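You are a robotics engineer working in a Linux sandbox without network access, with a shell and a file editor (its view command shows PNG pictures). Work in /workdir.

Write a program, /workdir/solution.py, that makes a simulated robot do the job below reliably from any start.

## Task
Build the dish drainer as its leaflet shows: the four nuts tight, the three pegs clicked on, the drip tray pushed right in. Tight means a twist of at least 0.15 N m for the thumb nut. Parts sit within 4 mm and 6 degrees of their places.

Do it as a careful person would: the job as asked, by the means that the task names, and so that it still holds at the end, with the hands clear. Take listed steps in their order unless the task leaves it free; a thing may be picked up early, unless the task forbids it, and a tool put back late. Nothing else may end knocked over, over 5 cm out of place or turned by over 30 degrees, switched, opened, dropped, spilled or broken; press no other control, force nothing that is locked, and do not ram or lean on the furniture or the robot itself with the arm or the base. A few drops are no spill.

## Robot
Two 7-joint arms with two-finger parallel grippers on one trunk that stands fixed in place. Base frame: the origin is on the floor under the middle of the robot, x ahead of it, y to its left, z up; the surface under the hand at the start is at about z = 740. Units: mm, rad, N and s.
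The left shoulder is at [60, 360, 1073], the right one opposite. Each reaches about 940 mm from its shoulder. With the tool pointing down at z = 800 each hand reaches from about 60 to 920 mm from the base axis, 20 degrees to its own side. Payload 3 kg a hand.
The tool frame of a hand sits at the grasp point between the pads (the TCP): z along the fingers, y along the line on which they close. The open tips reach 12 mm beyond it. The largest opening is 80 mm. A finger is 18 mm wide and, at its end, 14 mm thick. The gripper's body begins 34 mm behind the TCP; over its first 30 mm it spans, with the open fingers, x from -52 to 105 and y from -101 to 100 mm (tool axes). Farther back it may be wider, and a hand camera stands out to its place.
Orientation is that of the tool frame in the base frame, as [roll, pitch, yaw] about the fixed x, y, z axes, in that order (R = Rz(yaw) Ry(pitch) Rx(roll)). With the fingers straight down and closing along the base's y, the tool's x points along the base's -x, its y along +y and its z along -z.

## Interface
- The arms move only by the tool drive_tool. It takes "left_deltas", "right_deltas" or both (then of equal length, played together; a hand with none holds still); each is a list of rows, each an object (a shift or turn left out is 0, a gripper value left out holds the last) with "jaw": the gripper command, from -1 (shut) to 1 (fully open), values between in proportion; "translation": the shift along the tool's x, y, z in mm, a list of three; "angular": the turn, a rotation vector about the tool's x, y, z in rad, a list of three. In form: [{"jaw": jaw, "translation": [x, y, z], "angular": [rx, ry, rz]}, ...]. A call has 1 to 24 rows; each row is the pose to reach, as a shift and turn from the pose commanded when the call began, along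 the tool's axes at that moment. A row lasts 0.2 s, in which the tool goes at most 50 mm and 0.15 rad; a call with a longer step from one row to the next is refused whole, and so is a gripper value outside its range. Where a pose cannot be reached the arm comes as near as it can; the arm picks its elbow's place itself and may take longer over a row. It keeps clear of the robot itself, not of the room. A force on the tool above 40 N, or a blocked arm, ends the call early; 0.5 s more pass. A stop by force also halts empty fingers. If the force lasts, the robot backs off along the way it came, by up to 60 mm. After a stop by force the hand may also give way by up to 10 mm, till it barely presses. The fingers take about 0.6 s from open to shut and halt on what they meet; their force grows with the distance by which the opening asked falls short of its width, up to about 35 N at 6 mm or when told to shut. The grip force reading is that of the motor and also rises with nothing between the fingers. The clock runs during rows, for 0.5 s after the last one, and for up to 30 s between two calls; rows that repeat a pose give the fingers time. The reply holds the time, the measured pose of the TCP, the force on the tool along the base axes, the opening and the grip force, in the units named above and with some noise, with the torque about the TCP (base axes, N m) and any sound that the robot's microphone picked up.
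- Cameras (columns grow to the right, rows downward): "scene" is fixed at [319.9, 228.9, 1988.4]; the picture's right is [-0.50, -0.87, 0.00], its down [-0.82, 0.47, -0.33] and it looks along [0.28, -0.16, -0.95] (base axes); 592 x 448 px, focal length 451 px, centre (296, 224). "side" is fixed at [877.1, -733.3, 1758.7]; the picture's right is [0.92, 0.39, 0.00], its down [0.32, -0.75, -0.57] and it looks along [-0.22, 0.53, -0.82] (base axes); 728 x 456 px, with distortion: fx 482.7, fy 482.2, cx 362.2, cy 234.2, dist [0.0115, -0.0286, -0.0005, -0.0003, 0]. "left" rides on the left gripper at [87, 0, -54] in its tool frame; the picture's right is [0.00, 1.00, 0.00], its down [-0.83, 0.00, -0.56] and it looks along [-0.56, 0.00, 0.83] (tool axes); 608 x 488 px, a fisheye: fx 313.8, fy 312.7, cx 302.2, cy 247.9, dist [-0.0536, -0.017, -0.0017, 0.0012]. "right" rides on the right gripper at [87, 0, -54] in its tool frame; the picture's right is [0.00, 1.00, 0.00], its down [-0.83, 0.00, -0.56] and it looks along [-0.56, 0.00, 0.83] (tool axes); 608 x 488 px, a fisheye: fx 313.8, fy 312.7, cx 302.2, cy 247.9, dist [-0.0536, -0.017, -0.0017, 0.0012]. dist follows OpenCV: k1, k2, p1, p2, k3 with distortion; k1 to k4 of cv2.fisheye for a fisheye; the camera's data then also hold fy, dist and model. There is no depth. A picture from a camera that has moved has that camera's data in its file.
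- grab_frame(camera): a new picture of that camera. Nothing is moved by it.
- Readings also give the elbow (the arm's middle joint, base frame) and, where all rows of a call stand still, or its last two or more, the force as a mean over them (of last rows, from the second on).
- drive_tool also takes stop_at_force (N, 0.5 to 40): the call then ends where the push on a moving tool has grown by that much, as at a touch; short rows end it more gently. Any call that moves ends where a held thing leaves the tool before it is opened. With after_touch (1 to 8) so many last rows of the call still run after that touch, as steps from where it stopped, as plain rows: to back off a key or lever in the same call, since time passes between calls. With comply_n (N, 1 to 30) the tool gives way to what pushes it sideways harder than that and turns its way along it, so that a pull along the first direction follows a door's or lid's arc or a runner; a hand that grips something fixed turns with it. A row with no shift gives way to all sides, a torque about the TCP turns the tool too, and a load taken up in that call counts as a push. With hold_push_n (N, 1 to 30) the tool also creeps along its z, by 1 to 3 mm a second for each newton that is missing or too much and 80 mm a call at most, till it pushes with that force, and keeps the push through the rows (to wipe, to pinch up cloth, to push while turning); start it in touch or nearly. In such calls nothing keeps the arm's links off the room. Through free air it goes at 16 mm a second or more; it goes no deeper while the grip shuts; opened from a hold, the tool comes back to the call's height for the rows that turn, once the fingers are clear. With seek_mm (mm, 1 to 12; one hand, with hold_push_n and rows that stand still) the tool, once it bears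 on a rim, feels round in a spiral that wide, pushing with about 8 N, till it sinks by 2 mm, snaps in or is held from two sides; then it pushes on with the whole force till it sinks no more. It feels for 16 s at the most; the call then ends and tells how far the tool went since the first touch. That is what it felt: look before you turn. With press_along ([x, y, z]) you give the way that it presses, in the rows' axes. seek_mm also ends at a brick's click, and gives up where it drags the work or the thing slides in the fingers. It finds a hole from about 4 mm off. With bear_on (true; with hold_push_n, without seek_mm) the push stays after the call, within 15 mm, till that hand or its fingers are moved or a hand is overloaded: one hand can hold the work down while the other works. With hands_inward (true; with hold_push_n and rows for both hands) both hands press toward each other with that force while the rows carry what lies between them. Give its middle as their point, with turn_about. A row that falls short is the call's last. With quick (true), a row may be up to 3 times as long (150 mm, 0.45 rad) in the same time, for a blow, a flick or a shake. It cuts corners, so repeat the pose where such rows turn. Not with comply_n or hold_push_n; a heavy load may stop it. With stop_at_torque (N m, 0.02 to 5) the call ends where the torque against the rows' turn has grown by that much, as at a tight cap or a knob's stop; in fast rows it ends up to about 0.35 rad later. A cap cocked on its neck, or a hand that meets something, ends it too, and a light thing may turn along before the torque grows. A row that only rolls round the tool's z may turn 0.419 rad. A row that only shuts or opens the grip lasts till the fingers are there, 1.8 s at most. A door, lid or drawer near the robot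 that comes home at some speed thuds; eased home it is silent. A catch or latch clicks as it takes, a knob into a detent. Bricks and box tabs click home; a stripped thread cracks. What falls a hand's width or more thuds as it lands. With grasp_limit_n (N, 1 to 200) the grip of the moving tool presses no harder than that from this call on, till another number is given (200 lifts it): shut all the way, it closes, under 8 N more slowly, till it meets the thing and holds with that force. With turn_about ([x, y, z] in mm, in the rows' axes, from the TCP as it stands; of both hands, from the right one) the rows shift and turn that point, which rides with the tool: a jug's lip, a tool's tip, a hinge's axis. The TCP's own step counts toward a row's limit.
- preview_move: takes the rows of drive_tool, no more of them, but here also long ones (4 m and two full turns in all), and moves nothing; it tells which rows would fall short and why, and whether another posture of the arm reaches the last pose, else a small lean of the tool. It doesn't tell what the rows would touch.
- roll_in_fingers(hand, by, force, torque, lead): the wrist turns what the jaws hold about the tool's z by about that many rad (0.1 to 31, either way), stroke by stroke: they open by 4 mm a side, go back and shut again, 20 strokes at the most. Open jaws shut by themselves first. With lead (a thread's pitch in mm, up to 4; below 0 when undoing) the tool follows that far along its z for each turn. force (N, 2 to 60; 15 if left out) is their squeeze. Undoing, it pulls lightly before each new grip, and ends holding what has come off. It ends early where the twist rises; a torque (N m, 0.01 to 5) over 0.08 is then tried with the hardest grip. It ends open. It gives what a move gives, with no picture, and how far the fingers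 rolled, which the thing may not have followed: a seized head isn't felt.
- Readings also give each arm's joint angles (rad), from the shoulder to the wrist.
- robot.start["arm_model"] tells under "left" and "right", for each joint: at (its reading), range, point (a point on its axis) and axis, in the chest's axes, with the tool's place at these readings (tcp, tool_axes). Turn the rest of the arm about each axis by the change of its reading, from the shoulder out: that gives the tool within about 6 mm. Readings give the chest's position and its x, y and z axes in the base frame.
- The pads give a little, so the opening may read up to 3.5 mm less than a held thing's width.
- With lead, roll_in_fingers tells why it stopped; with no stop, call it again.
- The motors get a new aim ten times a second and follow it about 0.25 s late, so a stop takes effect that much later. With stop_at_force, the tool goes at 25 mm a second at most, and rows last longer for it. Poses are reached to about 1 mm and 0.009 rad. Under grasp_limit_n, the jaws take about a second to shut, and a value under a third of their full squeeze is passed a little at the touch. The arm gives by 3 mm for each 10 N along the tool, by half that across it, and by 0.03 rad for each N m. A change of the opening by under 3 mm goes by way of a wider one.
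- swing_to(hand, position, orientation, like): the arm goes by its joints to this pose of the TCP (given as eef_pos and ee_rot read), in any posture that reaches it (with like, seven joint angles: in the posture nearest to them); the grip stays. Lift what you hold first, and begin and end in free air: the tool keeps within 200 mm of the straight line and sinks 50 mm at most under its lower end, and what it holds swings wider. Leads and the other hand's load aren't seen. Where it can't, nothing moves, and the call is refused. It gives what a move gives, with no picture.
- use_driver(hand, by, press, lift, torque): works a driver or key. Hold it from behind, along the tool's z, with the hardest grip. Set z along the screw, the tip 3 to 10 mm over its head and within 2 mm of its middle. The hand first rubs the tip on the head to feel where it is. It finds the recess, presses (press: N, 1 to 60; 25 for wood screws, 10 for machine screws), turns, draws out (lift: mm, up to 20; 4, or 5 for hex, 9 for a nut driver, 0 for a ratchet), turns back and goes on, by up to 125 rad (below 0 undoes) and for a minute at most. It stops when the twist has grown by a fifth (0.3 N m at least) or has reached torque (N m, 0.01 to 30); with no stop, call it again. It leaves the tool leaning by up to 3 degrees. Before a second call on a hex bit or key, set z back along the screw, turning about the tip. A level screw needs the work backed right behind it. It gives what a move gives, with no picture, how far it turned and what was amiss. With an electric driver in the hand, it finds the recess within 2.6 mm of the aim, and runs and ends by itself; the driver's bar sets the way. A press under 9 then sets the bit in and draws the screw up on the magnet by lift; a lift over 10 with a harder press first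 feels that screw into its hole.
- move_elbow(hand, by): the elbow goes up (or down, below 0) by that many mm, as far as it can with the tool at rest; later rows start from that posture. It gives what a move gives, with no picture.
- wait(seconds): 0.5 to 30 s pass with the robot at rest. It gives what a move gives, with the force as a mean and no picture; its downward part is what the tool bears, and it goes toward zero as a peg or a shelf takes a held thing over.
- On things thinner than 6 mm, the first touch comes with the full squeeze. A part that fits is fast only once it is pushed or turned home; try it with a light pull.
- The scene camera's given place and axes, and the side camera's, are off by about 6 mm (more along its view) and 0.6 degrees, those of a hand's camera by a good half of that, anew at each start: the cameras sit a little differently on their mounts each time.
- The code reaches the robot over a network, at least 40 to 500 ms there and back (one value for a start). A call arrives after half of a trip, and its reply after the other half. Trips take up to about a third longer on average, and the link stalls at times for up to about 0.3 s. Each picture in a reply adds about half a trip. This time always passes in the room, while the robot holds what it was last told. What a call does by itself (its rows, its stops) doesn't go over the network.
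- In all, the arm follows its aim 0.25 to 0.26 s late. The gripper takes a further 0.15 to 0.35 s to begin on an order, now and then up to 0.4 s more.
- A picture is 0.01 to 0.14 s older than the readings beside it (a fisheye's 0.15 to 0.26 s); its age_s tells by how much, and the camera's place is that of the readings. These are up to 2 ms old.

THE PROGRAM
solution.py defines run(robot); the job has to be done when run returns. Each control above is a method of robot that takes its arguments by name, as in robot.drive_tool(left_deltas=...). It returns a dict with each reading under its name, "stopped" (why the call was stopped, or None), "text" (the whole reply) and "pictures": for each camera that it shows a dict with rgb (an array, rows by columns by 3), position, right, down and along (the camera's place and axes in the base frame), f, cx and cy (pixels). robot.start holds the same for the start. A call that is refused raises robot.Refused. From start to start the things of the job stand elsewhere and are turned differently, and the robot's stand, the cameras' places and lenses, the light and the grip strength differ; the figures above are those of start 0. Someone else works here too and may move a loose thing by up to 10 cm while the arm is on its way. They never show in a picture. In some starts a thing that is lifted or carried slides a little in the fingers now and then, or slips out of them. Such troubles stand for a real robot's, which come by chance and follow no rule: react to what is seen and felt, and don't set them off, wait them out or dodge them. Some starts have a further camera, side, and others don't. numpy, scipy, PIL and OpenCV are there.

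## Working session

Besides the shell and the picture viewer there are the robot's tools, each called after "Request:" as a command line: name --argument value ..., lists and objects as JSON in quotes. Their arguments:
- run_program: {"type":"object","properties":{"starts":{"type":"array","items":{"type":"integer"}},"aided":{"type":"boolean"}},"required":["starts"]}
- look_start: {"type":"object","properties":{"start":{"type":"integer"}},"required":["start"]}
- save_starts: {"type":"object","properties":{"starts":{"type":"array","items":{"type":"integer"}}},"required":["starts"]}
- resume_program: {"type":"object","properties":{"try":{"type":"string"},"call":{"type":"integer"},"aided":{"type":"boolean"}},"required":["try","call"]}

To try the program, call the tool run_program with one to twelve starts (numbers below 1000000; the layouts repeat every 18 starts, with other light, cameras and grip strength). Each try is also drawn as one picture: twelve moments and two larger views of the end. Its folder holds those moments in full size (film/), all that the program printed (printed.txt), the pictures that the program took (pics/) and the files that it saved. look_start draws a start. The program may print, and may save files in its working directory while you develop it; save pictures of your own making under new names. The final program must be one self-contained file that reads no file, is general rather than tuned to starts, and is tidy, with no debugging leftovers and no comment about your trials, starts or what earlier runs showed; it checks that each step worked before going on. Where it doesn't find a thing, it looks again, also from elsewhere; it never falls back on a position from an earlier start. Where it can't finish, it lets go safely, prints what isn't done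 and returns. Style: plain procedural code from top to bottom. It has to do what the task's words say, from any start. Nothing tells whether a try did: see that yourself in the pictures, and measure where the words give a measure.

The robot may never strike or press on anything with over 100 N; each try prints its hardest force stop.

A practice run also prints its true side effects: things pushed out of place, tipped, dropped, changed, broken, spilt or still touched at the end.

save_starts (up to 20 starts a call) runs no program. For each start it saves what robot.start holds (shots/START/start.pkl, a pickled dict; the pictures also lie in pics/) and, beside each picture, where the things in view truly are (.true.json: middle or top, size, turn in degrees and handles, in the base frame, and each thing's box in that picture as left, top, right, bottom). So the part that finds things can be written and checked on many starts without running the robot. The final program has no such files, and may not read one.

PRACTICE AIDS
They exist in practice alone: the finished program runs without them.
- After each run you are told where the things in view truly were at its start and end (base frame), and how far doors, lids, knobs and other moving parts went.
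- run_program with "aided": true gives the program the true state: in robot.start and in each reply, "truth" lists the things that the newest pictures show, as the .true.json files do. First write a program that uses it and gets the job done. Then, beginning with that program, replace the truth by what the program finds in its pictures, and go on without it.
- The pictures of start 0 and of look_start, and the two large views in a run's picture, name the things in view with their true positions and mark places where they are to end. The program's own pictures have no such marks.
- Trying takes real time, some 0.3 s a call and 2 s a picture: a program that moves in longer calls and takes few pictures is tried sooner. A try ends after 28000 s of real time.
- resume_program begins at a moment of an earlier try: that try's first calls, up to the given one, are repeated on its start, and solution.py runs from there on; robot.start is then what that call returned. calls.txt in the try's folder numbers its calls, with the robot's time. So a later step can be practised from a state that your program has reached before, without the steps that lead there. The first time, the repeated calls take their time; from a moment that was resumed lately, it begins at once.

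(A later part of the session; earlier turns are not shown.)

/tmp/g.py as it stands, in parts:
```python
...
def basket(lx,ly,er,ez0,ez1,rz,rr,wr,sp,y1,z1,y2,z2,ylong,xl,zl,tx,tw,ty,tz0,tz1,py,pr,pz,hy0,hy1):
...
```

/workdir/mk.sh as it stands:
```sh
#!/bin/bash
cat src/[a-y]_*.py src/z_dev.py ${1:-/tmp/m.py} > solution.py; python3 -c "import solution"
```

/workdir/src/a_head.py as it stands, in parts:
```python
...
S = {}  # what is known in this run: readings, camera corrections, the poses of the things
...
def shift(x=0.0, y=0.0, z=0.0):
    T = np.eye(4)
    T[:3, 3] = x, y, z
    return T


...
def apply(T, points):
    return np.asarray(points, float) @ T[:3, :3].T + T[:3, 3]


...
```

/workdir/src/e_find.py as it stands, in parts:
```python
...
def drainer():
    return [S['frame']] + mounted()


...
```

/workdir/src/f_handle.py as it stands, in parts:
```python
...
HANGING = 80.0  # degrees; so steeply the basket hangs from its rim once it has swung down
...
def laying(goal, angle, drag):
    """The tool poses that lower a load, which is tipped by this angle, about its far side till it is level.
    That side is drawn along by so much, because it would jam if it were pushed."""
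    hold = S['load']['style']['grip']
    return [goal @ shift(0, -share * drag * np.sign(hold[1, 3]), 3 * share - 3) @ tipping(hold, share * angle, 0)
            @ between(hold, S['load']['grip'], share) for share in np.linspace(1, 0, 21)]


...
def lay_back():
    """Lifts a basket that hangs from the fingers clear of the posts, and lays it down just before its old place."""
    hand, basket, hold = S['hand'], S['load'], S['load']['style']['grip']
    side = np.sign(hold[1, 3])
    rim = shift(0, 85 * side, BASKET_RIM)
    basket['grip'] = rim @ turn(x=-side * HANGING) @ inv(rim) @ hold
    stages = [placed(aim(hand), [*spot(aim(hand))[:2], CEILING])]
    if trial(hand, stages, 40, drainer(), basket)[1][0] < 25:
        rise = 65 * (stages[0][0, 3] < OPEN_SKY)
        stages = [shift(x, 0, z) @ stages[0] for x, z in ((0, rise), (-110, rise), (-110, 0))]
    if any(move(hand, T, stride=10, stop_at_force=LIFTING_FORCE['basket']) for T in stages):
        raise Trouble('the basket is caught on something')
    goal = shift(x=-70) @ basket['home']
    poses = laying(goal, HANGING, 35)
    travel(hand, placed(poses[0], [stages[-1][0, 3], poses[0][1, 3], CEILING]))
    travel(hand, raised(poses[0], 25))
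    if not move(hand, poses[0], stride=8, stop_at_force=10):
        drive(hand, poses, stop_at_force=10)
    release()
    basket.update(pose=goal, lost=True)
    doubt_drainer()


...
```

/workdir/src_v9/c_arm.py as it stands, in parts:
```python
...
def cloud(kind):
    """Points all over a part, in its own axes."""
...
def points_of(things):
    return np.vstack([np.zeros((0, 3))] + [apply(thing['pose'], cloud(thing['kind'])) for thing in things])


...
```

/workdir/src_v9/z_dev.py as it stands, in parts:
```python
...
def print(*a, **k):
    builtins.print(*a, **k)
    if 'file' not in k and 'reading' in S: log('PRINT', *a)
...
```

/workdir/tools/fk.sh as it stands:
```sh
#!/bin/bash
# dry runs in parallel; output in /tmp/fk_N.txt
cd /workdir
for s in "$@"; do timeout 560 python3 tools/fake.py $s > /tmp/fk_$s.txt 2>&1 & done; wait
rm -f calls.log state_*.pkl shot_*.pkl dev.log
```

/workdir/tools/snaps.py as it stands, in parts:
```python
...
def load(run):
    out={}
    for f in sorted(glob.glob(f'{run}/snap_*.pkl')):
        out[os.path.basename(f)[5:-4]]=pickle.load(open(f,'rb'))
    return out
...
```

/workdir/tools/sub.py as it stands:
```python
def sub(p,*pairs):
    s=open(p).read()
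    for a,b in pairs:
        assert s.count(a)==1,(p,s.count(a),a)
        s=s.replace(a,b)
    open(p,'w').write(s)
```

```bash
cd /workdir; cat src/g_steps.py; python3 - <<'E'
import json,glob
for s in range(18):
    f=glob.glob(f'shots/{s}/pics/*scene.true.json')
    if not f: continue
    d=json.load(open(f[0]))
    d=d if isinstance(d,list) else d.get('things',d)
    print(s,[(t['name'][:14],[round(v) for v in t.get('centre',t.get('middle',[0,0,0]))],round(t.get('yaw',0))) for t in d if any(k in t['name'] for k in ('basket','tray','frame','cup'))])
E
```

```text
# ---------------------------------------------------------------- the steps of the leaflet

# The room that the drainer, its cup holder and the tray's way into it take up, in the frame's axes.
SITE = np.array([(-152, 152, -113, 97, 0, 1), (140, 209, -49, 49, 0, 1), (-121, 121, -317, -85, 0, 1)], float)
ELBOW_ROOM = {'nut': 62, 'peg': 62, 'cup': 40, 'post': 40, 'holder': 25, 'tray': 20, 'basket': 20}
TRAY_PATH = np.array([shift(0, -200, 45), shift(0, -200), shift(0, -155)])
TRAY_SLIDE = np.array([shift(y=y) for y in (-160, -100, -70, -40, 0)])
TIGHT = 0.23  # N m
TIGHT_ENOUGH = 0.18  # N m, reached twice in a row, where the fingers slip before that
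THREAD = 1.0  # mm for each turn
NUT_ON_STUD = 5.7  # how high over its seat a nut stands before it is turned


def site_costs(sites, things, slack=0):
    """How badly each of these poses suits the frame, and for each the small parts that would have to make room."""
    feet = np.array([[x, y, 0, 1] for x in (-140, 0, 140) for y in (-85, 0, 85)])
    lane = np.array([[x, y, 0, 1] for x in (-121, 0, 121) for y in (-160, -220, -280, -317)])
    feet, lane = (sites @ feet.T).transpose(0, 2, 1), (sites @ lane.T).transpose(0, 2, 1)
    clear = np.minimum(on_map('off_boards', feet).min(1) - 12, on_map('off_boards', lane).min(1))
    firm = np.maximum(on_map('off_table', feet).max(1) + 10, on_map('off_table', lane[:, ::4]).max(1) - 25)
    costs = np.maximum(30 - clear, 0) / 15 + np.maximum(firm + 25, 0) / 25
    costs[(clear <= 14 - slack) | (firm >= slack)] = np.inf
    blockers = [[] for _ in sites]
    for thing in things:
        points = points_of([thing]) * [1, 1, 0]
        points = points[np.unique(np.round(points / 15), axis=0, return_index=True)[1]]
        for k in np.flatnonzero(np.isfinite(costs)):
            gap = gap_to_boxes((points - spot(sites[k]) * [1, 1, 0]) @ sites[k, :3, :3], SITE)
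            if gap < ELBOW_ROOM[thing['kind']] - slack:
                costs[k] += 1.5 if thing['kind'] in ('nut', 'peg', 'cup') else np.inf
                blockers[k].append(thing)
    return costs, blockers


def least_effort(hand, kind, path, styles, things):
    """How awkward it is, with the best of these grips, to lead a part along a path of poses."""
    turns = spins(kind)[::1 + SYMMETRY[kind] // 8]
    poses = np.array([T @ spin @ way['grip'] for way in styles for spin in turns for T in path])
    costs = effort(hand, poses, styles[0]['wide'], [thing for thing in things if thing['kind'] != kind])
    return costs.reshape(-1, len(path)).max(1).min()


def nearer_hand(kind):
    return 'left' if points_of(loose(kind))[:, 1].mean() > 0 else 'right'


def nut_effort(site, things):
    """How awkward it is to turn the four nuts if the frame stands in this pose."""
    paths = [[seat, raised(seat, STANDOFF + NUT_ON_STUD)] for seat in site @ SEATS['basket'][0] @ SEATS['nut']]
    return sum(min(least_effort(hand, 'nut', path, STYLES['nut'][:1], things) + (hand != nearer_hand('nut'))
                   for hand in SIDE) for path in paths)


def choose_site():
    """The pose for the frame, its front toward the robot, in which the rest of the work is easiest."""
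    sites = np.array([shift(x, y, S['table']) @ turn(z=yaw)
                      for x in range(520, 760, 25) for y in range(-140, 150, 14) for yaw in range(-108, -71, 9)])
    costs, blockers = site_costs(sites, others(S['frame']))
    costs += np.abs(sites[:, 0, 3] - 570) / 100 + np.abs(sites[:, 0, 0]) * 1.5
    best = (np.inf, None)
    for k in np.argsort(costs)[:40]:
        if costs[k] >= best[0]:
            break
        site, things = sites[k], others(S['frame'], *blockers[k]) + [{'kind': 'frame', 'pose': sites[k]}]
        cost = costs[k] + least_effort(nearer_hand('tray'), 'tray', site @ TRAY_PATH, STYLES['tray'][4::9], things)
        cost += min(least_effort(hand, 'tray', site @ TRAY_SLIDE, TRAY_PUSH, things) for hand in SIDE)
        for kind in ('cup', 'post'):
            paths = [[seat, raised(seat, lift(kind))] for seat in site @ SEATS[kind]]
            cost += max(least_effort(nearer_hand(kind), kind, path, STYLES[kind][:7], things) for path in paths)
        best = min(best, (cost + nut_effort(site, things), k), key=lambda item: item[0])
    if best[1] is None:
        raise Trouble('there is no room to build in')
    return sites[best[1]], blockers[best[1]]


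def frame_has_room():
    """Whether the frame stands flat on the table, with a free way for the tray."""
    costs, blockers = site_costs(S['frame']['pose'][None], others(S['frame'], *loose('tray')), 10)
    return lean(S['frame']['pose']) < 1 and costs[0] < np.inf and not blockers[0]


def place_frame():
    """Stands the frame where there is room to slide the tray in from its front."""
    frame = S['frame']
    S['site'], blockers = choose_site()
    for _ in range(3 * len(blockers)):
        if blockers and make_room(blockers[0]):
            blockers = site_costs(S['site'][None], loose('nut', 'peg', 'cup'))[1][0]
    if blockers:
        raise Trouble('the place for the frame is not free')
    if not take(frame, [[S['site'], raised(S['site'], lift('frame'))]]):
        raise Trouble('the frame is out of reach')
    put_down(S['site'])
    locate(frame)
    if not frame_has_room():
        raise Trouble('the frame does not stand where it should')
    S['site'] = frame['pose'] = on_table(frame['pose'])


def start_tray():
    """Lays the tray before the frame, and leads it by its wall between the runners as far as the hand has room."""
    frame, tray = S['frame'], loose('tray')[0]
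    if not frame_has_room():
        place_frame()
    if not coincide(tray['pose'], frame['pose'] @ TRAY_PATH[1], 15, 4):
        if not take(tray, [frame['pose'] @ TRAY_PATH]):
            raise Trouble('the tray cannot be brought to the frame')
        put_down(frame['pose'] @ TRAY_PATH[1])
    if not follow_drainer(locate(tray)):
        locate_drainer()
    if not coincide(tray['pose'], frame['pose'] @ TRAY_PATH[1], 15, 4):
        raise Trouble('the tray does not lie before the frame')
    tray['pose'] = on_table(tray['pose'])
    way = plan(tray, [frame['pose'] @ TRAY_PATH[1:]], lifted=False)
    if not way:
        raise Trouble('the tray is out of reach')
    close_on(tray, way)
    hand, G = way['hand'], tray['grip']
    stages = np.array([frame['pose'] @ shift(0, y, 1) @ G for y in range(-150, -99, 5)])
    room = np.isfinite(effort(hand, stages, 20, others(tray))) & (trial(hand, stages, 20, [frame])[1] > 10)
    farthest = -155 + 5 * np.cumprod(room).sum()
    S['load'] = tray
    move(hand, frame['pose'] @ shift(0, -200, 1) @ G, stride=3, swing=1, rest=1, stop_at_force=4)
    for aside in (0, 1.5, -1.5, 3, -3):
        start = frame['pose'] @ shift(aside, -172, 1) @ G
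        move(hand, start, stride=5, rest=1, stop_at_force=4)
        settle(hand, start, within=0.4, point=apply(inv(G), [0, 85, 0]))
        if feed_tray(min(farthest, -148)):
            feed_tray(farthest)
            tray['seat'] = 0
            break
    else:
        move(hand, frame['pose'] @ shift(0, -200, 1) @ G, stride=8)
    release()
    tray['pose'] = on_table(tray['pose'])
    if loose('tray'):
        raise Trouble('the tray does not go in between the runners')


def feed_tray(depth):
    """Leads the tray in the hand straight on to this y of the frame.  Tells whether no corner has caught."""
    hand, frame = S['hand'], S['frame']['pose']
    ahead = frame[:3, 1] * (depth - (inv(frame) @ S['load']['pose'])[1, 3])
    stopped = move(hand, shift(*ahead) @ aim(hand), stride=3.5, rest=2, stop_at_force=4)
    return not stopped and abs(twist(hand)) < 0.2


def tray_pose(pics, last):
    """The pose of the tray between the runners: about the last one, unless it is clearly seen farther out."""
    poses = [fit(pics, 'tray', last @ shift(y=-out), ON_TABLE, (10, 6, 4, 2, 2)) for out in range(0, 121, 12)]
    return max(poses, key=lambda T: agreement(pics, 'tray', T) - 0.1 * (T is not poses[0]))


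def seen_on_seat(thing):
    """Looks at a mounted part.  Gives its pose in its seat's axes, or None if it isn't seen there."""
    kind = thing['kind']
    point = TRAY_HANDLE if kind == 'tray' else MIDDLE[kind]
    pics = views(apply(thing['pose'], point), 200, thing)
    if not follow_drainer(pics):
        locate_drainer()
        pics = views(apply(thing['pose'], point), 200, thing)
    pics = unhidden(pics, thing)
    T = tray_pose(pics, thing['pose']) if kind == 'tray' else fit(pics, kind, thing['pose'], LEVEL, (10, 6, 4, 2, 2))
    if agreement(pics, kind, T) < 0.45:
        return None
    thing['pose'] = T
    return inv(base_of(kind)['pose'] @ SEATS[kind][thing['seat']]) @ T


def push_tray():
    """Pushes the tray by its handle up to the stop at the back.  Tells whether it was felt to stop there."""
    frame, tray = S['frame'], mounted('tray')[0]
    out = (inv(frame['pose']) @ tray['pose'])[1, 3] - 8
    path = np.array([frame['pose'] @ shift(y=y) for y in np.linspace(out, 0, 7)])
    way = plan(dict(tray, pose=path[0]), [path], TRAY_PUSH, lifted=False, things=others(tray))
    if not way:
        raise Trouble('the handle of the tray is out of reach')
    hand, G = way['hand'], way['style']['grip']
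    travel(hand, path[0] @ G @ shift(z=-STANDOFF), way['style']['wide'])
    move(hand, path[0] @ G, stride=12, rest=1, stop_at_force=4)
    reached, before, stopped = out, -np.inf, None
    while before + 2 < reached < -1.5 and apart(tool(hand), frame['pose'] @ shift(y=reached) @ G)[0] < 5:
        stopped = (reached < -8 and move(hand, frame['pose'] @ shift(y=-6) @ G, stride=5, stop_at_force=4)
                   or move(hand, frame['pose'] @ shift(y=5) @ G, stride=1.2, rest=2, stop_at_force=3))
        before, reached = reached, (inv(frame['pose']) @ tool(hand) @ inv(G))[1, 3]
    tray['pose'] = frame['pose'] @ shift(y=np.clip(reached, out + 8, 1))
    move(hand, frame['pose'] @ shift(y=reached - 5) @ G @ shift(z=-STANDOFF), stride=15)
    return stopped and reached > -1.5


def fit_tray():
    """Brings the tray in if it is still loose, and sees to it that it is right in."""
    if loose('tray'):
        start_tray()
        push_tray()
    tray = mounted('tray')[0]
    for _ in range(3):
        offset = seen_on_seat(tray)
        tray['done'] = offset is not None and offset[1, 3] > -1.5 or push_tray()
        if tray['done']:
            return
        if offset is None:
            del tray['seat']
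            tray['lost'] = True
            break
    raise Trouble('the tray is not right in')


def base_of(kind):
    return mounted('basket')[0] if kind in ('nut', 'peg') else S['frame']


def urgency(thing):
    """Sorts first the parts that have been lost once, then those that lie on their side, then the nearest."""
    return 'lost' not in thing, lean(thing['pose']) < TOPPLED, thing['pose'][0, 3]


def fetch(kind, seats):
    """Picks up a part of this kind for one of these seats, making room first if need be.  Gives the way."""
    paths = [[raised(base_of(kind)['pose'] @ seat, z) for z in (4 * (kind == 'nut'), lift(kind))] for seat in seats]
    for _ in range(5):
        first = min(loose(kind), key=urgency)
        for thing in nearest_to(first, kind):
            way = take(thing, paths)
            if way:
                return way
            if is_fallen_post(thing) and make_room(thing, paths):
                break
        else:
            if kind in ('post', 'basket') or not make_room(first, paths):
                break
    raise Trouble('the %s is out of reach' % kind)


def free_seats(kind):
    """The numbers of the seats that may be filled next.  A post in the one beside a fallen post would be in the way."""
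    free = [k for k in range(NUMBER[kind]) if k not in [thing['seat'] for thing in mounted(kind)]]
    if kind == 'post' and fallen_posts() and len(free) > 1:
        seats = S['frame']['pose'] @ SEATS[kind]
        free.remove(min(free, key=lambda k: np.linalg.norm(spot(seats[k]) - middle(fallen_posts()[0]))))
    return free


def mount(kind):
    """Brings one more part of this kind onto a free seat.  A nut is kept in the fingers if they can turn it so."""
    free = free_seats(kind)
    way = fetch(kind, [SEATS[kind][k] for k in free])
    hand, thing, seat = S['hand'], S['load'], SEATS[kind][free[way['path']]] @ way['spin']
    for _ in range(3):
        goal = hover(base_of(kind), seat, ENTRY[kind] + (8 if kind == 'basket' else 20))
        if sink(goal) and (kind != 'peg' or click_on(goal)):
            break
        move(hand, raised(aim(hand), ENTRY[kind] + 8 - height_over(goal)), stride=8)
    else:
        raise Trouble('the %s does not go into its place' % kind)
    thing['seat'] = free[way['path']]
    if kind == 'nut' and way['style'] is STYLES['nut'][0]:
        return
    release()
    thing['pose'] = raised(goal, NUT_ON_STUD * (kind == 'nut'))


def next_mounted(kind):
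    """The part of this kind that is on its seat but not done with; if there is none, one more is mounted."""
    if all(thing.get('done') for thing in mounted(kind)):
        mount(kind)
    return next(thing for thing in mounted(kind) if not thing.get('done'))


def fit_part(kind):
    """Puts the cup, a post or the basket into its place and looks whether it sits there."""
    if kind == 'basket' and loose(kind) and nut_effort(S['frame']['pose'], []) > nut_effort(S['site'], []) + 3:
        slide_drainer()
    thing = next_mounted(kind)
    offset = seen_on_seat(thing)
    if offset is None or np.linalg.norm(spot(offset)) > 3.3:
        del thing['seat']
        raise Trouble('the %s does not sit in its place' % kind)
    thing['done'] = True


def fit_peg():
    """Clicks one more peg on."""
    next_mounted('peg')['done'] = True


def click_on(goal):
    """Presses the peg down its pin.  Tells whether it has clicked home."""
    hand = S['hand']
    for limit in (13, 20):
        move(hand, raised(aim(hand), -height_over(goal) - limit / 3), stride=1.5, rest=2, stop_at_force=limit)
        if 'heard' in S['reading']['text'] and height_over(goal) < 6:
            return True
    regard()
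    return height_over(goal) < 2


def twist(hand):
    """The torque with which the work resists a turn of the tool about its axis."""
    return -np.dot(S['reading'][hand + '_moment'], tool(hand)[:3, 2])


def roll(hand, angle, down=0.0, regrip=False, **options):
    """Rolls the hand about its axis, with a nut or (to grip it anew) round it.  Tells why it stopped, or None."""
    count = int(abs(angle) / 0.41) + 1
    rows = [{'translation': [0, 0, down * k / count], 'angular': [0, 0, angle * k / count]}
            for k in range(1, count + 1)]
    if regrip:
        rows = [{'jaw': 35 / 40 - 1}] + rows + [rows[-1], dict(rows[-1], jaw=-1)]
    stopped = call('drive_tool', **{hand + '_deltas': rows}, **options)
    S['aim'][hand] = tool(hand)
    return stopped


def fit_nut():
    """Puts one more nut on its stud, runs it down stroke by stroke, and makes it tight."""
    nut = next_mounted('nut')
    if not S['load']:
        seen_on_seat(nut)
        nut['pose'] = shift(*spot(nut['pose']))
        way = plan(nut, [[nut['pose']]], STYLES['nut'][:1], lifted=False)
        if not way:
            raise Trouble('the nut is out of reach on its stud')
        close_on(nut, way)
        S['load'] = nut
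    hand, seat = S['hand'], base_of('nut')['pose'] @ SEATS['nut'][nut['seat']]
    arm = S['robot'].start['arm_model'][hand]
    sense = np.sign(np.dot(arm['axis'][6], arm['tool_axes'][2]))
    first, last = np.sort(sense * np.array(arm['range'][6])) + [0.3, -0.3]
    centre, preload, reached = spot(tool(hand)), 0.8, [0]
    for _ in range(16):
        room = last - sense * S['reading'][hand + '_joint angles'][6]
        down = min(room / (2 * np.pi) * THREAD + preload, tool(hand)[2, 3] - seat[2, 3] - 13.5)
        stopped = room > 0.3 and roll(hand, room, down, stop_at_torque=0.1)
        preload *= room <= 0.3
        room = last - sense * S['reading'][hand + '_joint angles'][6]
        if not stopped or room < 1.4:
            roll(hand, -2 if stopped else room - (last - first), regrip=True, grasp_limit_n=12)
            plumb = pointing(heading(tool(hand) @ inv(pointing(0))))
            settle(hand, placed(plumb, [*centre[:2], tool(hand)[2, 3]]), within=1.0, tries=1)
        if stopped:
            reached.append(make_tight(hand))
            if reached[-1] > TIGHT or min(reached[-2:]) > TIGHT_ENOUGH:
                break
    else:
        raise Trouble('the nut does not get tight')
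    release()
    nut.update(done=True, pose=seat)
    print('A nut is tight at %.2f N m.' % max(reached))


def make_tight(hand):
    """Turns a seated nut on in small steps with the hardest grip.  Gives the greatest twist that this reaches."""
    grip(hand, 0, grasp_limit_n=200)
    twists = [0, 0]
    for _ in range(20):
        roll(hand, 0.06)
        twists.append(twist(hand))
        if np.mean(twists[-2:]) > TIGHT:
            return np.mean(twists[-2:])
    return np.convolve(twists, np.ones(3) / 3).max()


def inspect():
    """Looks whether the cup and the pegs are in their places at the end."""
    for thing in mounted('cup', 'peg'):
        offset = seen_on_seat(thing)
        thing['done'] = offset is not None and np.linalg.norm(spot(offset)) < 4


def recover():
    """Gets the hand clear after a mishap, and puts back what it holds."""
    hand, load = S['hand'], S['load']
    if load and 'seat' in load:
        release()
    elif load and load['hangs']:
        lay_back()
    elif load:
        put_down(load['home'])
    else:
        if 5 < opening(hand) < 30:
            grip(hand, opening(hand) + 15)
        if tool(hand)[2, 3] < CEILING - STANDOFF:
            move(hand, aim(hand) @ shift(z=-STANDOFF / 2), stride=10, stop_at_force=10)


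def find_lost():
    """Looks for all that has been dropped or moved, so that no hand runs into it."""
    if S['frame'].get('lost'):
        locate_drainer()
    for thing in loose(*SEATS):
        if thing.get('lost'):
            find_again(thing)


def persist(step, *arguments):
    """Does a step, and begins it anew, in the end with other grips, if something goes wrong."""
    S['tried'] = []
    for attempt in range(6):
        try:
            if attempt:
                recover()
            if step is not survey:
                find_lost()
            return step(*arguments)
        except Trouble as trouble:
            print('Setback: %s.' % trouble)
    raise Trouble('the same step has gone wrong again and again')


def give_up():
    """Lets go of whatever the hand holds, where it came from or else right below, and takes the hand away."""
    for step in (recover, let_down, park):
        try:
            step()
        except Trouble as trouble:
            print('Setback: %s.' % trouble)


def let_down():
    """Lowers the load onto what is below it, and lets go."""
    if S['load']:
        hand = S['hand']
        move(hand, raised(aim(hand), S['table'] - 3 - points_of([S['load']])[:, 2].min()), stride=5, stop_at_force=5)
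        release()


def build():
    persist(survey)
    persist(place_frame)
    persist(fit_tray)
    for kind in ('cup', 'post', 'basket'):
        for _ in range(NUMBER[kind]):
            persist(fit_part, kind)
    for _ in range(NUMBER['nut']):
        persist(fit_nut)
    for _ in range(NUMBER['peg']):
        persist(fit_peg)
    persist(fit_tray)
    persist(inspect)
    persist(park)


def report():
    missing = {kind: NUMBER[kind] - sum(bool(thing.get('done')) for thing in mounted(kind)) for kind in SEATS}
    if any(missing.values()):
        print('Not done: %s.' % ', '.join('%d x %s' % (count, kind) for kind, count in missing.items() if count))
    else:
        print('The dish drainer is built.')


def run(robot):
    S.update(robot=robot, reading=robot.start, table=740.0, clouds={}, things=[], load=None, hand='left')
    S['aim'] = {hand: tool(hand) for hand in SIDE}
    try:
        build()
    except Exception as trouble:  # whatever has gone wrong, the hand has to let go
        print('Giving up: %s.' % trouble)
        give_up()
    report()
0 [('drainer frame', [677, 50, 776], 3), ('drainer drip t', [568, 375, 760], -111), ('upper basket', [859, 391, 774], -92), ('drainer cutler', [637, -522, 794], -84)]
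1 [('drainer frame', [579, -3, 776], -13), ('drainer drip t', [450, 382, 760], -175), ('upper basket', [699, 413, 774], -89), ('drainer cutler', [615, -283, 798], 130)]
2 [('drainer frame', [686, -27, 776], 18), ('drainer drip t', [613, 280, 760], 4), ('upper basket', [858, 381, 774], -87), ('drainer cutler', [937, -462, 798], 73)]
3 [('drainer frame', [578, -35, 776], 26), ('drainer drip t', [454, 377, 760], -85), ('upper basket', [694, 397, 774], -85), ('drainer cutler', [669, -464, 798], -3)]
4 [('drainer frame', [600, -6, 776], -29), ('drainer drip t', [411, 355, 760], 79), ('upper basket', [690, 375, 774], -92), ('drainer cutler', [889, -438, 790], 136)]
5 [('drainer frame', [730, -44, 776], 19), ('drainer drip t', [389, 384, 760], 68), ('upper basket', [645, 355, 774], -93), ('drainer cutler', [846, -327, 790], 127)]
6 [('drainer frame', [538, 65, 776], 27), ('drainer drip t', [413, 433, 760], -173), ('upper basket', [690, 435, 774], -95), ('drainer cutler', [682, -427, 798], -66)]
7 [('drainer frame', [480, 21, 776], 172), ('drainer drip t', [398, 505, 760], -15), ('upper basket', [662, 467, 774], -90), ('drainer cutler', [851, -31, 790], -1)]
8 [('drainer frame', [690, 51, 776], -5), ('drainer drip t', [479, 441, 760], -97), ('upper basket', [759, 365, 774], -90), ('drainer cutler', [792, -131, 790], 55)]
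9 [('drainer frame', [634, 22, 776], 179), ('drainer drip t', [356, 390, 760], -81), ('upper basket', [655, 460, 774], -84), ('drainer cutler', [496, -205, 798], 27)]
10 [('drainer frame', [736, 56, 776], 2), ('drainer drip t', [415, 489, 760], -88), ('upper basket', [655, 499, 774], -88), ('drainer cutler', [517, -305, 798], 10)]
11 [('drainer frame', [685, -100, 776], -10), ('drainer drip t', [448, 346, 760], -94), ('upper basket', [689, 330, 774], -94), ('drainer cutler', [795, -521, 798], 66)]
12 [('drainer frame', [502, -79, 776], -22), ('drainer drip t', [383, 348, 760], -92), ('upper basket', [624, 340, 774], -92), ('drainer cutler', [523, -349, 798], 154)]
13 [('drainer frame', [616, 94, 776], 7), ('drainer drip t', [369, 443, 760], -91), ('upper basket', [623, 537, 774], -78), ('drainer cutler', [715, -87, 790], 178)]
14 [('drainer frame', [471, -109, 776], 3), ('drainer drip t', [365, 264, 760], -178), ('upper basket', [636, 330, 774], -88), ('drainer cutler', [852, -295, 790], 139)]
15 [('drainer frame', [589, 89, 776], 163), ('drainer drip t', [484, 439, 760], -92), ('upper basket', [724, 432, 774], -92), ('drainer cutler', [893, -305, 795], -88)]
16 [('drainer frame', [665, -70, 776], -170), ('drainer drip t', [432, 234, 760], -103), ('upper basket', [711, 330, 774], -89), ('drainer cutler', [423, -633, 790], 79)]
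17 [('drainer frame', [629, -8, 776], 11), ('drainer drip t', [441, 365, 760], -90), ('upper basket', [702, 404, 774], -93), ('drainer cutler', [935, -300, 790], 24)]
```

```bash
cd /workdir; python3 - <<'E'
import sys; sys.path.insert(0,'tools')
from sub import sub
sub('src/f_handle.py',
("""    goal = shift(x=-70) @ basket['home']
    poses = laying(goal, HANGING, 35)
""","""    home = basket['home']
    away = np.sign(home[1, 3] - S['frame']['pose'][1, 3])
    overlap = (away * points_of(drainer())[:, 1]).max() - (away * apply(home, cloud('basket'))[:, 1]).min()
    goal = shift(min(-70, 640 - home[0, 3]), away * max(overlap + 15, 0)) @ home
    poses = laying(goal, HANGING, 35)
"""),
("and lays it down just before its old place.", "and lays it down before its old place."))
E
./mk.sh tools/hook_swing.py; time tools/fk.sh 0 2 10; for s in 0 2 10; do echo == $s; grep -n -i "setback\|giving\|built\|not done\|Error" /tmp/fk_$s.txt | head; done
```

```text
== 0
87:SETBACK forced
100:SETBACK forced
118:Not done: 1 x cup, 4 x nut, 3 x peg.
119: 463.9 #183  PRINT Not done: 1 x cup, 4 x nut, 3 x peg.
== 2
92:SETBACK forced
105:SETBACK forced
123:Not done: 1 x cup, 4 x nut, 3 x peg.
124: 495.9 #195  PRINT Not done: 1 x cup, 4 x nut, 3 x peg.
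== 10
85:SETBACK forced
98:SETBACK forced
116:Not done: 1 x cup, 4 x nut, 3 x peg.
117: 460.6 #182  PRINT Not done: 1 x cup, 4 x nut, 3 x peg.
real	1m8.394s
user	2m5.093s
sys	0m3.143s
```

Request:
run_program --starts '[1017,1018]' --aided true

```text
start 1017: the program ran to its end; ended at 1195 s after 532 calls; force stops 0; side effects: none; picture: runs/040_start1017/film.png
truly, at the start (base frame, mm): drainer frame middle [634.0, 22.0, 776.0], turned 179.0 degrees; drainer drip tray middle [356.0, 390.0, 760.0], turned -81.0 degrees; square post middle [643.0, -259.0, 831.0], turned -88.0 degrees; square post middle [646.0, -349.0, 831.0], turned -88.0 degrees; square post middle [723.0, -257.0, 831.0], turned -88.0 degrees; square post middle [726.0, -347.0, 831.0], turned -88.0 degrees; upper basket middle [655.0, 460.0, 774.0], turned -84.0 degrees; drainer cutlery cup middle [496.0, -204.0, 798.0], turned 27.0 degrees; thumb nut middle [312.0, -116.0, 749.0], turned -11.0 degrees; thumb nut middle [282.0, -205.0, 749.0], turned 88.0 degrees; thumb nut middle [307.0, -352.0, 754.0], turned 102.0 degrees; thumb nut middle [340.0, -421.0, 757.0], turned -54.0 degrees; glass peg middle [423.0, -133.0, 771.0], turned -80.0 degrees; glass peg middle [413.0, -325.0, 779.0], turned -175.0 degrees; glass peg middle [417.0, -403.0, 779.0], turned 25.0 degrees; parts board middle [533.0, 417.0, 744.0], turned -89.0 degrees
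truly, at the end (base frame, mm): drainer frame middle [618.0, 13.0, 776.0], turned -99.0 degrees; drainer drip tray middle [608.0, 44.0, 752.0], turned -99.0 degrees; square post middle [515.0, -83.0, 853.0], turned -9.0 degrees; square post middle [683.0, -111.0, 853.0], turned -9.0 degrees; square post middle [729.0, 166.0, 853.0], turned -9.0 degrees; square post middle [561.0, 193.0, 853.0], turned -99.0 degrees; upper basket middle [616.0, 42.0, 916.0], turned -99.0 degrees; drainer cutlery cup middle [534.0, -389.0, 798.0], turned -18.0 degrees; thumb nut middle [312.0, -116.0, 749.0], turned -11.0 degrees; thumb nut middle [282.0, -205.0, 749.0], turned 88.0 degrees; thumb nut middle [307.0, -352.0, 754.0], turned 102.0 degrees; thumb nut middle [340.0, -421.0, 757.0], turned -54.0 degrees; glass peg middle [423.0, -133.0, 771.0], turned -80.0 degrees; glass peg middle [413.0, -325.0, 779.0], turned -175.0 degrees; glass peg middle [417.0, -403.0, 779.0], turned 25.0 degrees
Setback: the post slipped out of the fingers.
Setback: the basket has swung down in the fingers.
Setback: the basket has swung down in the fingers.
Not done: 1 x cup, 4 x nut, 3 x peg.

start 1018: the program ran to its end; ended at 1166 s after 548 calls; force stops 0; side effects: none; picture: runs/040_start1018/film.png
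truly, at the start (base frame, mm): drainer frame middle [736.0, 56.0, 776.0], turned 2.0 degrees; drainer drip tray middle [415.0, 489.0, 760.0], turned -88.0 degrees; square post middle [639.0, -195.0, 831.0], turned -90.0 degrees; square post middle [639.0, -285.0, 831.0], turned -90.0 degrees; square post middle [719.0, -195.0, 831.0], turned -90.0 degrees; square post middle [719.0, -285.0, 831.0], turned -90.0 degrees; upper basket middle [655.0, 499.0, 774.0], turned -88.0 degrees; drainer cutlery cup middle [517.0, -305.0, 798.0], turned 10.0 degrees; thumb nut middle [415.0, -83.0, 749.0], turned -102.0 degrees; thumb nut middle [294.0, -202.0, 753.0], turned -90.0 degrees; thumb nut middle [389.0, -253.0, 757.0], turned 106.0 degrees; thumb nut middle [332.0, -385.0, 757.0], turned -86.0 degrees; glass peg middle [447.0, -78.0, 750.0], turned -80.0 degrees; glass peg middle [456.0, -205.0, 779.0], turned -134.0 degrees; glass peg middle [422.0, -336.0, 779.0], turned -66.0 degrees; parts board middle [539.0, -265.0, 759.0], turned -90.0 degrees
truly, at the end (base frame, mm): drainer frame middle [572.0, 98.0, 776.0], turned -90.0 degrees; drainer drip tray middle [557.0, 125.0, 752.0], turned -90.0 degrees; square post middle [657.0, -14.0, 853.0], turned 0.0 degrees; square post middle [486.0, -14.0, 853.0], turned 0.0 degrees; square post middle [657.0, 266.0, 853.0], turned 0.0 degrees; square post middle [486.0, 267.0, 853.0], turned 180.0 degrees; upper basket middle [564.0, 127.0, 916.0], turned -90.0 degrees; drainer cutlery cup middle [517.0, -305.0, 798.0], turned 10.0 degrees; thumb nut middle [377.0, -169.0, 757.0], turned -72.0 degrees; thumb nut middle [294.0, -202.0, 753.0], turned -90.0 degrees; thumb nut middle [389.0, -253.0, 757.0], turned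 106.0 degrees; thumb nut middle [332.0, -385.0, 757.0], turned -86.0 degrees; glass peg middle [360.0, -94.0, 750.0], turned -55.0 degrees; glass peg middle [456.0, -205.0, 779.0], turned -134.0 degrees; glass peg middle [422.0, -336.0, 779.0], turned -66.0 degrees
Setback: the basket has swung down in the fingers.
Setback: the basket has swung down in the fingers.
Not done: 1 x cup, 4 x nut, 3 x peg.
```

```bash
cd /workdir; for s in 1017 1018; do echo == $s; grep -n "TEST\|slid\|SETBACK\|again\|heard\|thud" runs/040_start$s/dev.log | cut -c1-260 | head -40; done; ./mk.sh /tmp/m0.py; tools/fk.sh 2 5; tail -n 2 /tmp/fk_2.txt /tmp/fk_5.txt; cat src/[a-y]_*.py > solution.py; awk 'length>120' solution.py; python3 -c "import solution"; python3 -m pyflakes solution.py; rm -rf src_v10; cp -r src src_v10; wc solution.py
```

```text
== 1017
54: 572.5 #271  TEXT "time_s: 572.5\nleft_eef_pos: [429.8, 420.4, 1332.3]\nleft_ee_rot: [3.139, -0.002, 3.14]\nleft_wrist_force: [0.1, 0.5, -0.2]\nleft_moment: [-0.01, 0.03, 0.02]\nleft_gripper_width: 19.6\nleft_finger_force: 0.0\nleft_joint angles: [0.197, -0
59: 605.9 #289  again post [473.8 190.1 746.4] y-95.1 t[ -5.1 -84.9] ERR [ 0.4 -1.1  1.3] y-0 tilt 90
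72: 762.1 #336  ! drive_tool stopped in row 2 (left hand): it sank and bears again, or is held from two sides; the commanded pose is now the measured one [] [731.5 176.2 900.6] [-0.12 -0.12  2.11]
85: 859.7 #386  slide?
88: 868.1 #391  slid False [622.4  41.  740.4] y-99.4 t[0. 0.] nut effort 1.619415984628859 inf
93: 907.5 #408  TEST weak 14 9.2
95: 911.5 #411  TEST swung w 12.4 [('drainer frame', [618.0, 13.0, 776.0], -99.0, 0), ('upper basket', [583.0, 48.0, 916.0], -99.0, 27)]
98: 958.4 #423    TEST before release w 3.0 [('drainer frame', [618.0, 13.0, 776.0], -99.0, 0), ('upper basket', [587.0, 460.0, 774.0], -84.0, 0)]
102: 981.0 #434  again frame [622.9  40.9 740.4] y-99.4 t[-0.1 -0.1] ERR [ 0.2 -0.3  0.4] y-0 tilt 0
106:1006.7 #445  again basket [595.4 460.6 748.3] y-84.5 t[-0.  0.] ERR [-0.1 -0.2  0.6] y-0 tilt 0
110:1036.2 #459  TEST weak 14 9.2
112:1040.2 #462  TEST swung w 12.1 [('drainer frame', [618.0, 13.0, 776.0], -99.0, 0), ('upper basket', [583.0, 459.0, 929.0], -84.0, 26)]
115:1066.8 #469    TEST before release w 3.3 [('drainer frame', [618.0, 13.0, 776.0], -99.0, 0), ('upper basket', [519.0, 460.0, 774.0], -85.0, 0)]
119:1089.9 #480  again frame [622.7  41.  740. ] y-99.4 t[-0. -0.] ERR [ 0.  -0.2 -0. ] y-0 tilt 0
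123:1117.7 #494  again basket [527.3 459.9 748. ] y-84.7 t[-0.1  0. ] ERR [-0.2 -0.9  0.3] y0 tilt 0
== 1018
78: 741.8 #356  slide?
84: 778.1 #375  slid True [571.9 126.5 740.1] y-90.1 t[0. 0.] nut effort 2.0 inf
89: 817.0 #393  TEST weak 14 8.5
91: 821.0 #396  TEST swung w 11.1 [('drainer frame', [571.0, 98.0, 776.0], -90.0, 0), ('upper basket', [531.0, 125.0, 920.0], -90.0, 24)]
94: 869.9 #410    TEST before release w 3.2 [('drainer frame', [571.0, 98.0, 776.0], -90.0, 0), ('upper basket', [588.0, 499.0, 774.0], -88.0, 0)]
98: 890.3 #420  again frame [571.9 126.6 739.7] y-90.0 t[ 0.1 -0.1] ERR [ 0.9  0.  -0.3] y-0 tilt 0
102: 921.2 #436  again basket [596.7 499.4 747.8] y-87.7 t[ 0. -0.] ERR [0.2 0.1 0.2] y0 tilt 0
106: 950.6 #451  TEST weak 14 9.4
108: 954.6 #454  TEST swung w 12.9 [('drainer frame', [571.0, 98.0, 776.0], -90.0, 0), ('upper basket', [582.0, 499.0, 928.0], -87.0, 28)]
111: 980.0 #460    TEST before release w 3.0 [('drainer frame', [571.0, 98.0, 776.0], -90.0, 0), ('upper basket', [521.0, 501.0, 775.0], -88.0, 0)]
115:1002.3 #471  again frame [572.  126.5 739.8] y-90.0 t[ 0. -0.] ERR [ 1.  -0.  -0.3] y-0 tilt 0
119:1034.8 #487  again basket [529.3 501.2 748.2] y-87.5 t[ 0. -0.] ERR [-0.1 -0.2  0.5] y0 tilt 0
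==> /tmp/fk_2.txt <==
 907.3 #325  PRINT The dish drainer is built.
###### cpu 52.393402099609375 sim 907.3000000000011

==> /tmp/fk_5.txt <==
 868.4 #312  PRINT The dish drainer is built.
###### cpu 41.518314838409424 sim 868.4000000000009
  2281  14772 110898 solution.py
python3.13: No module named pyflakes
```

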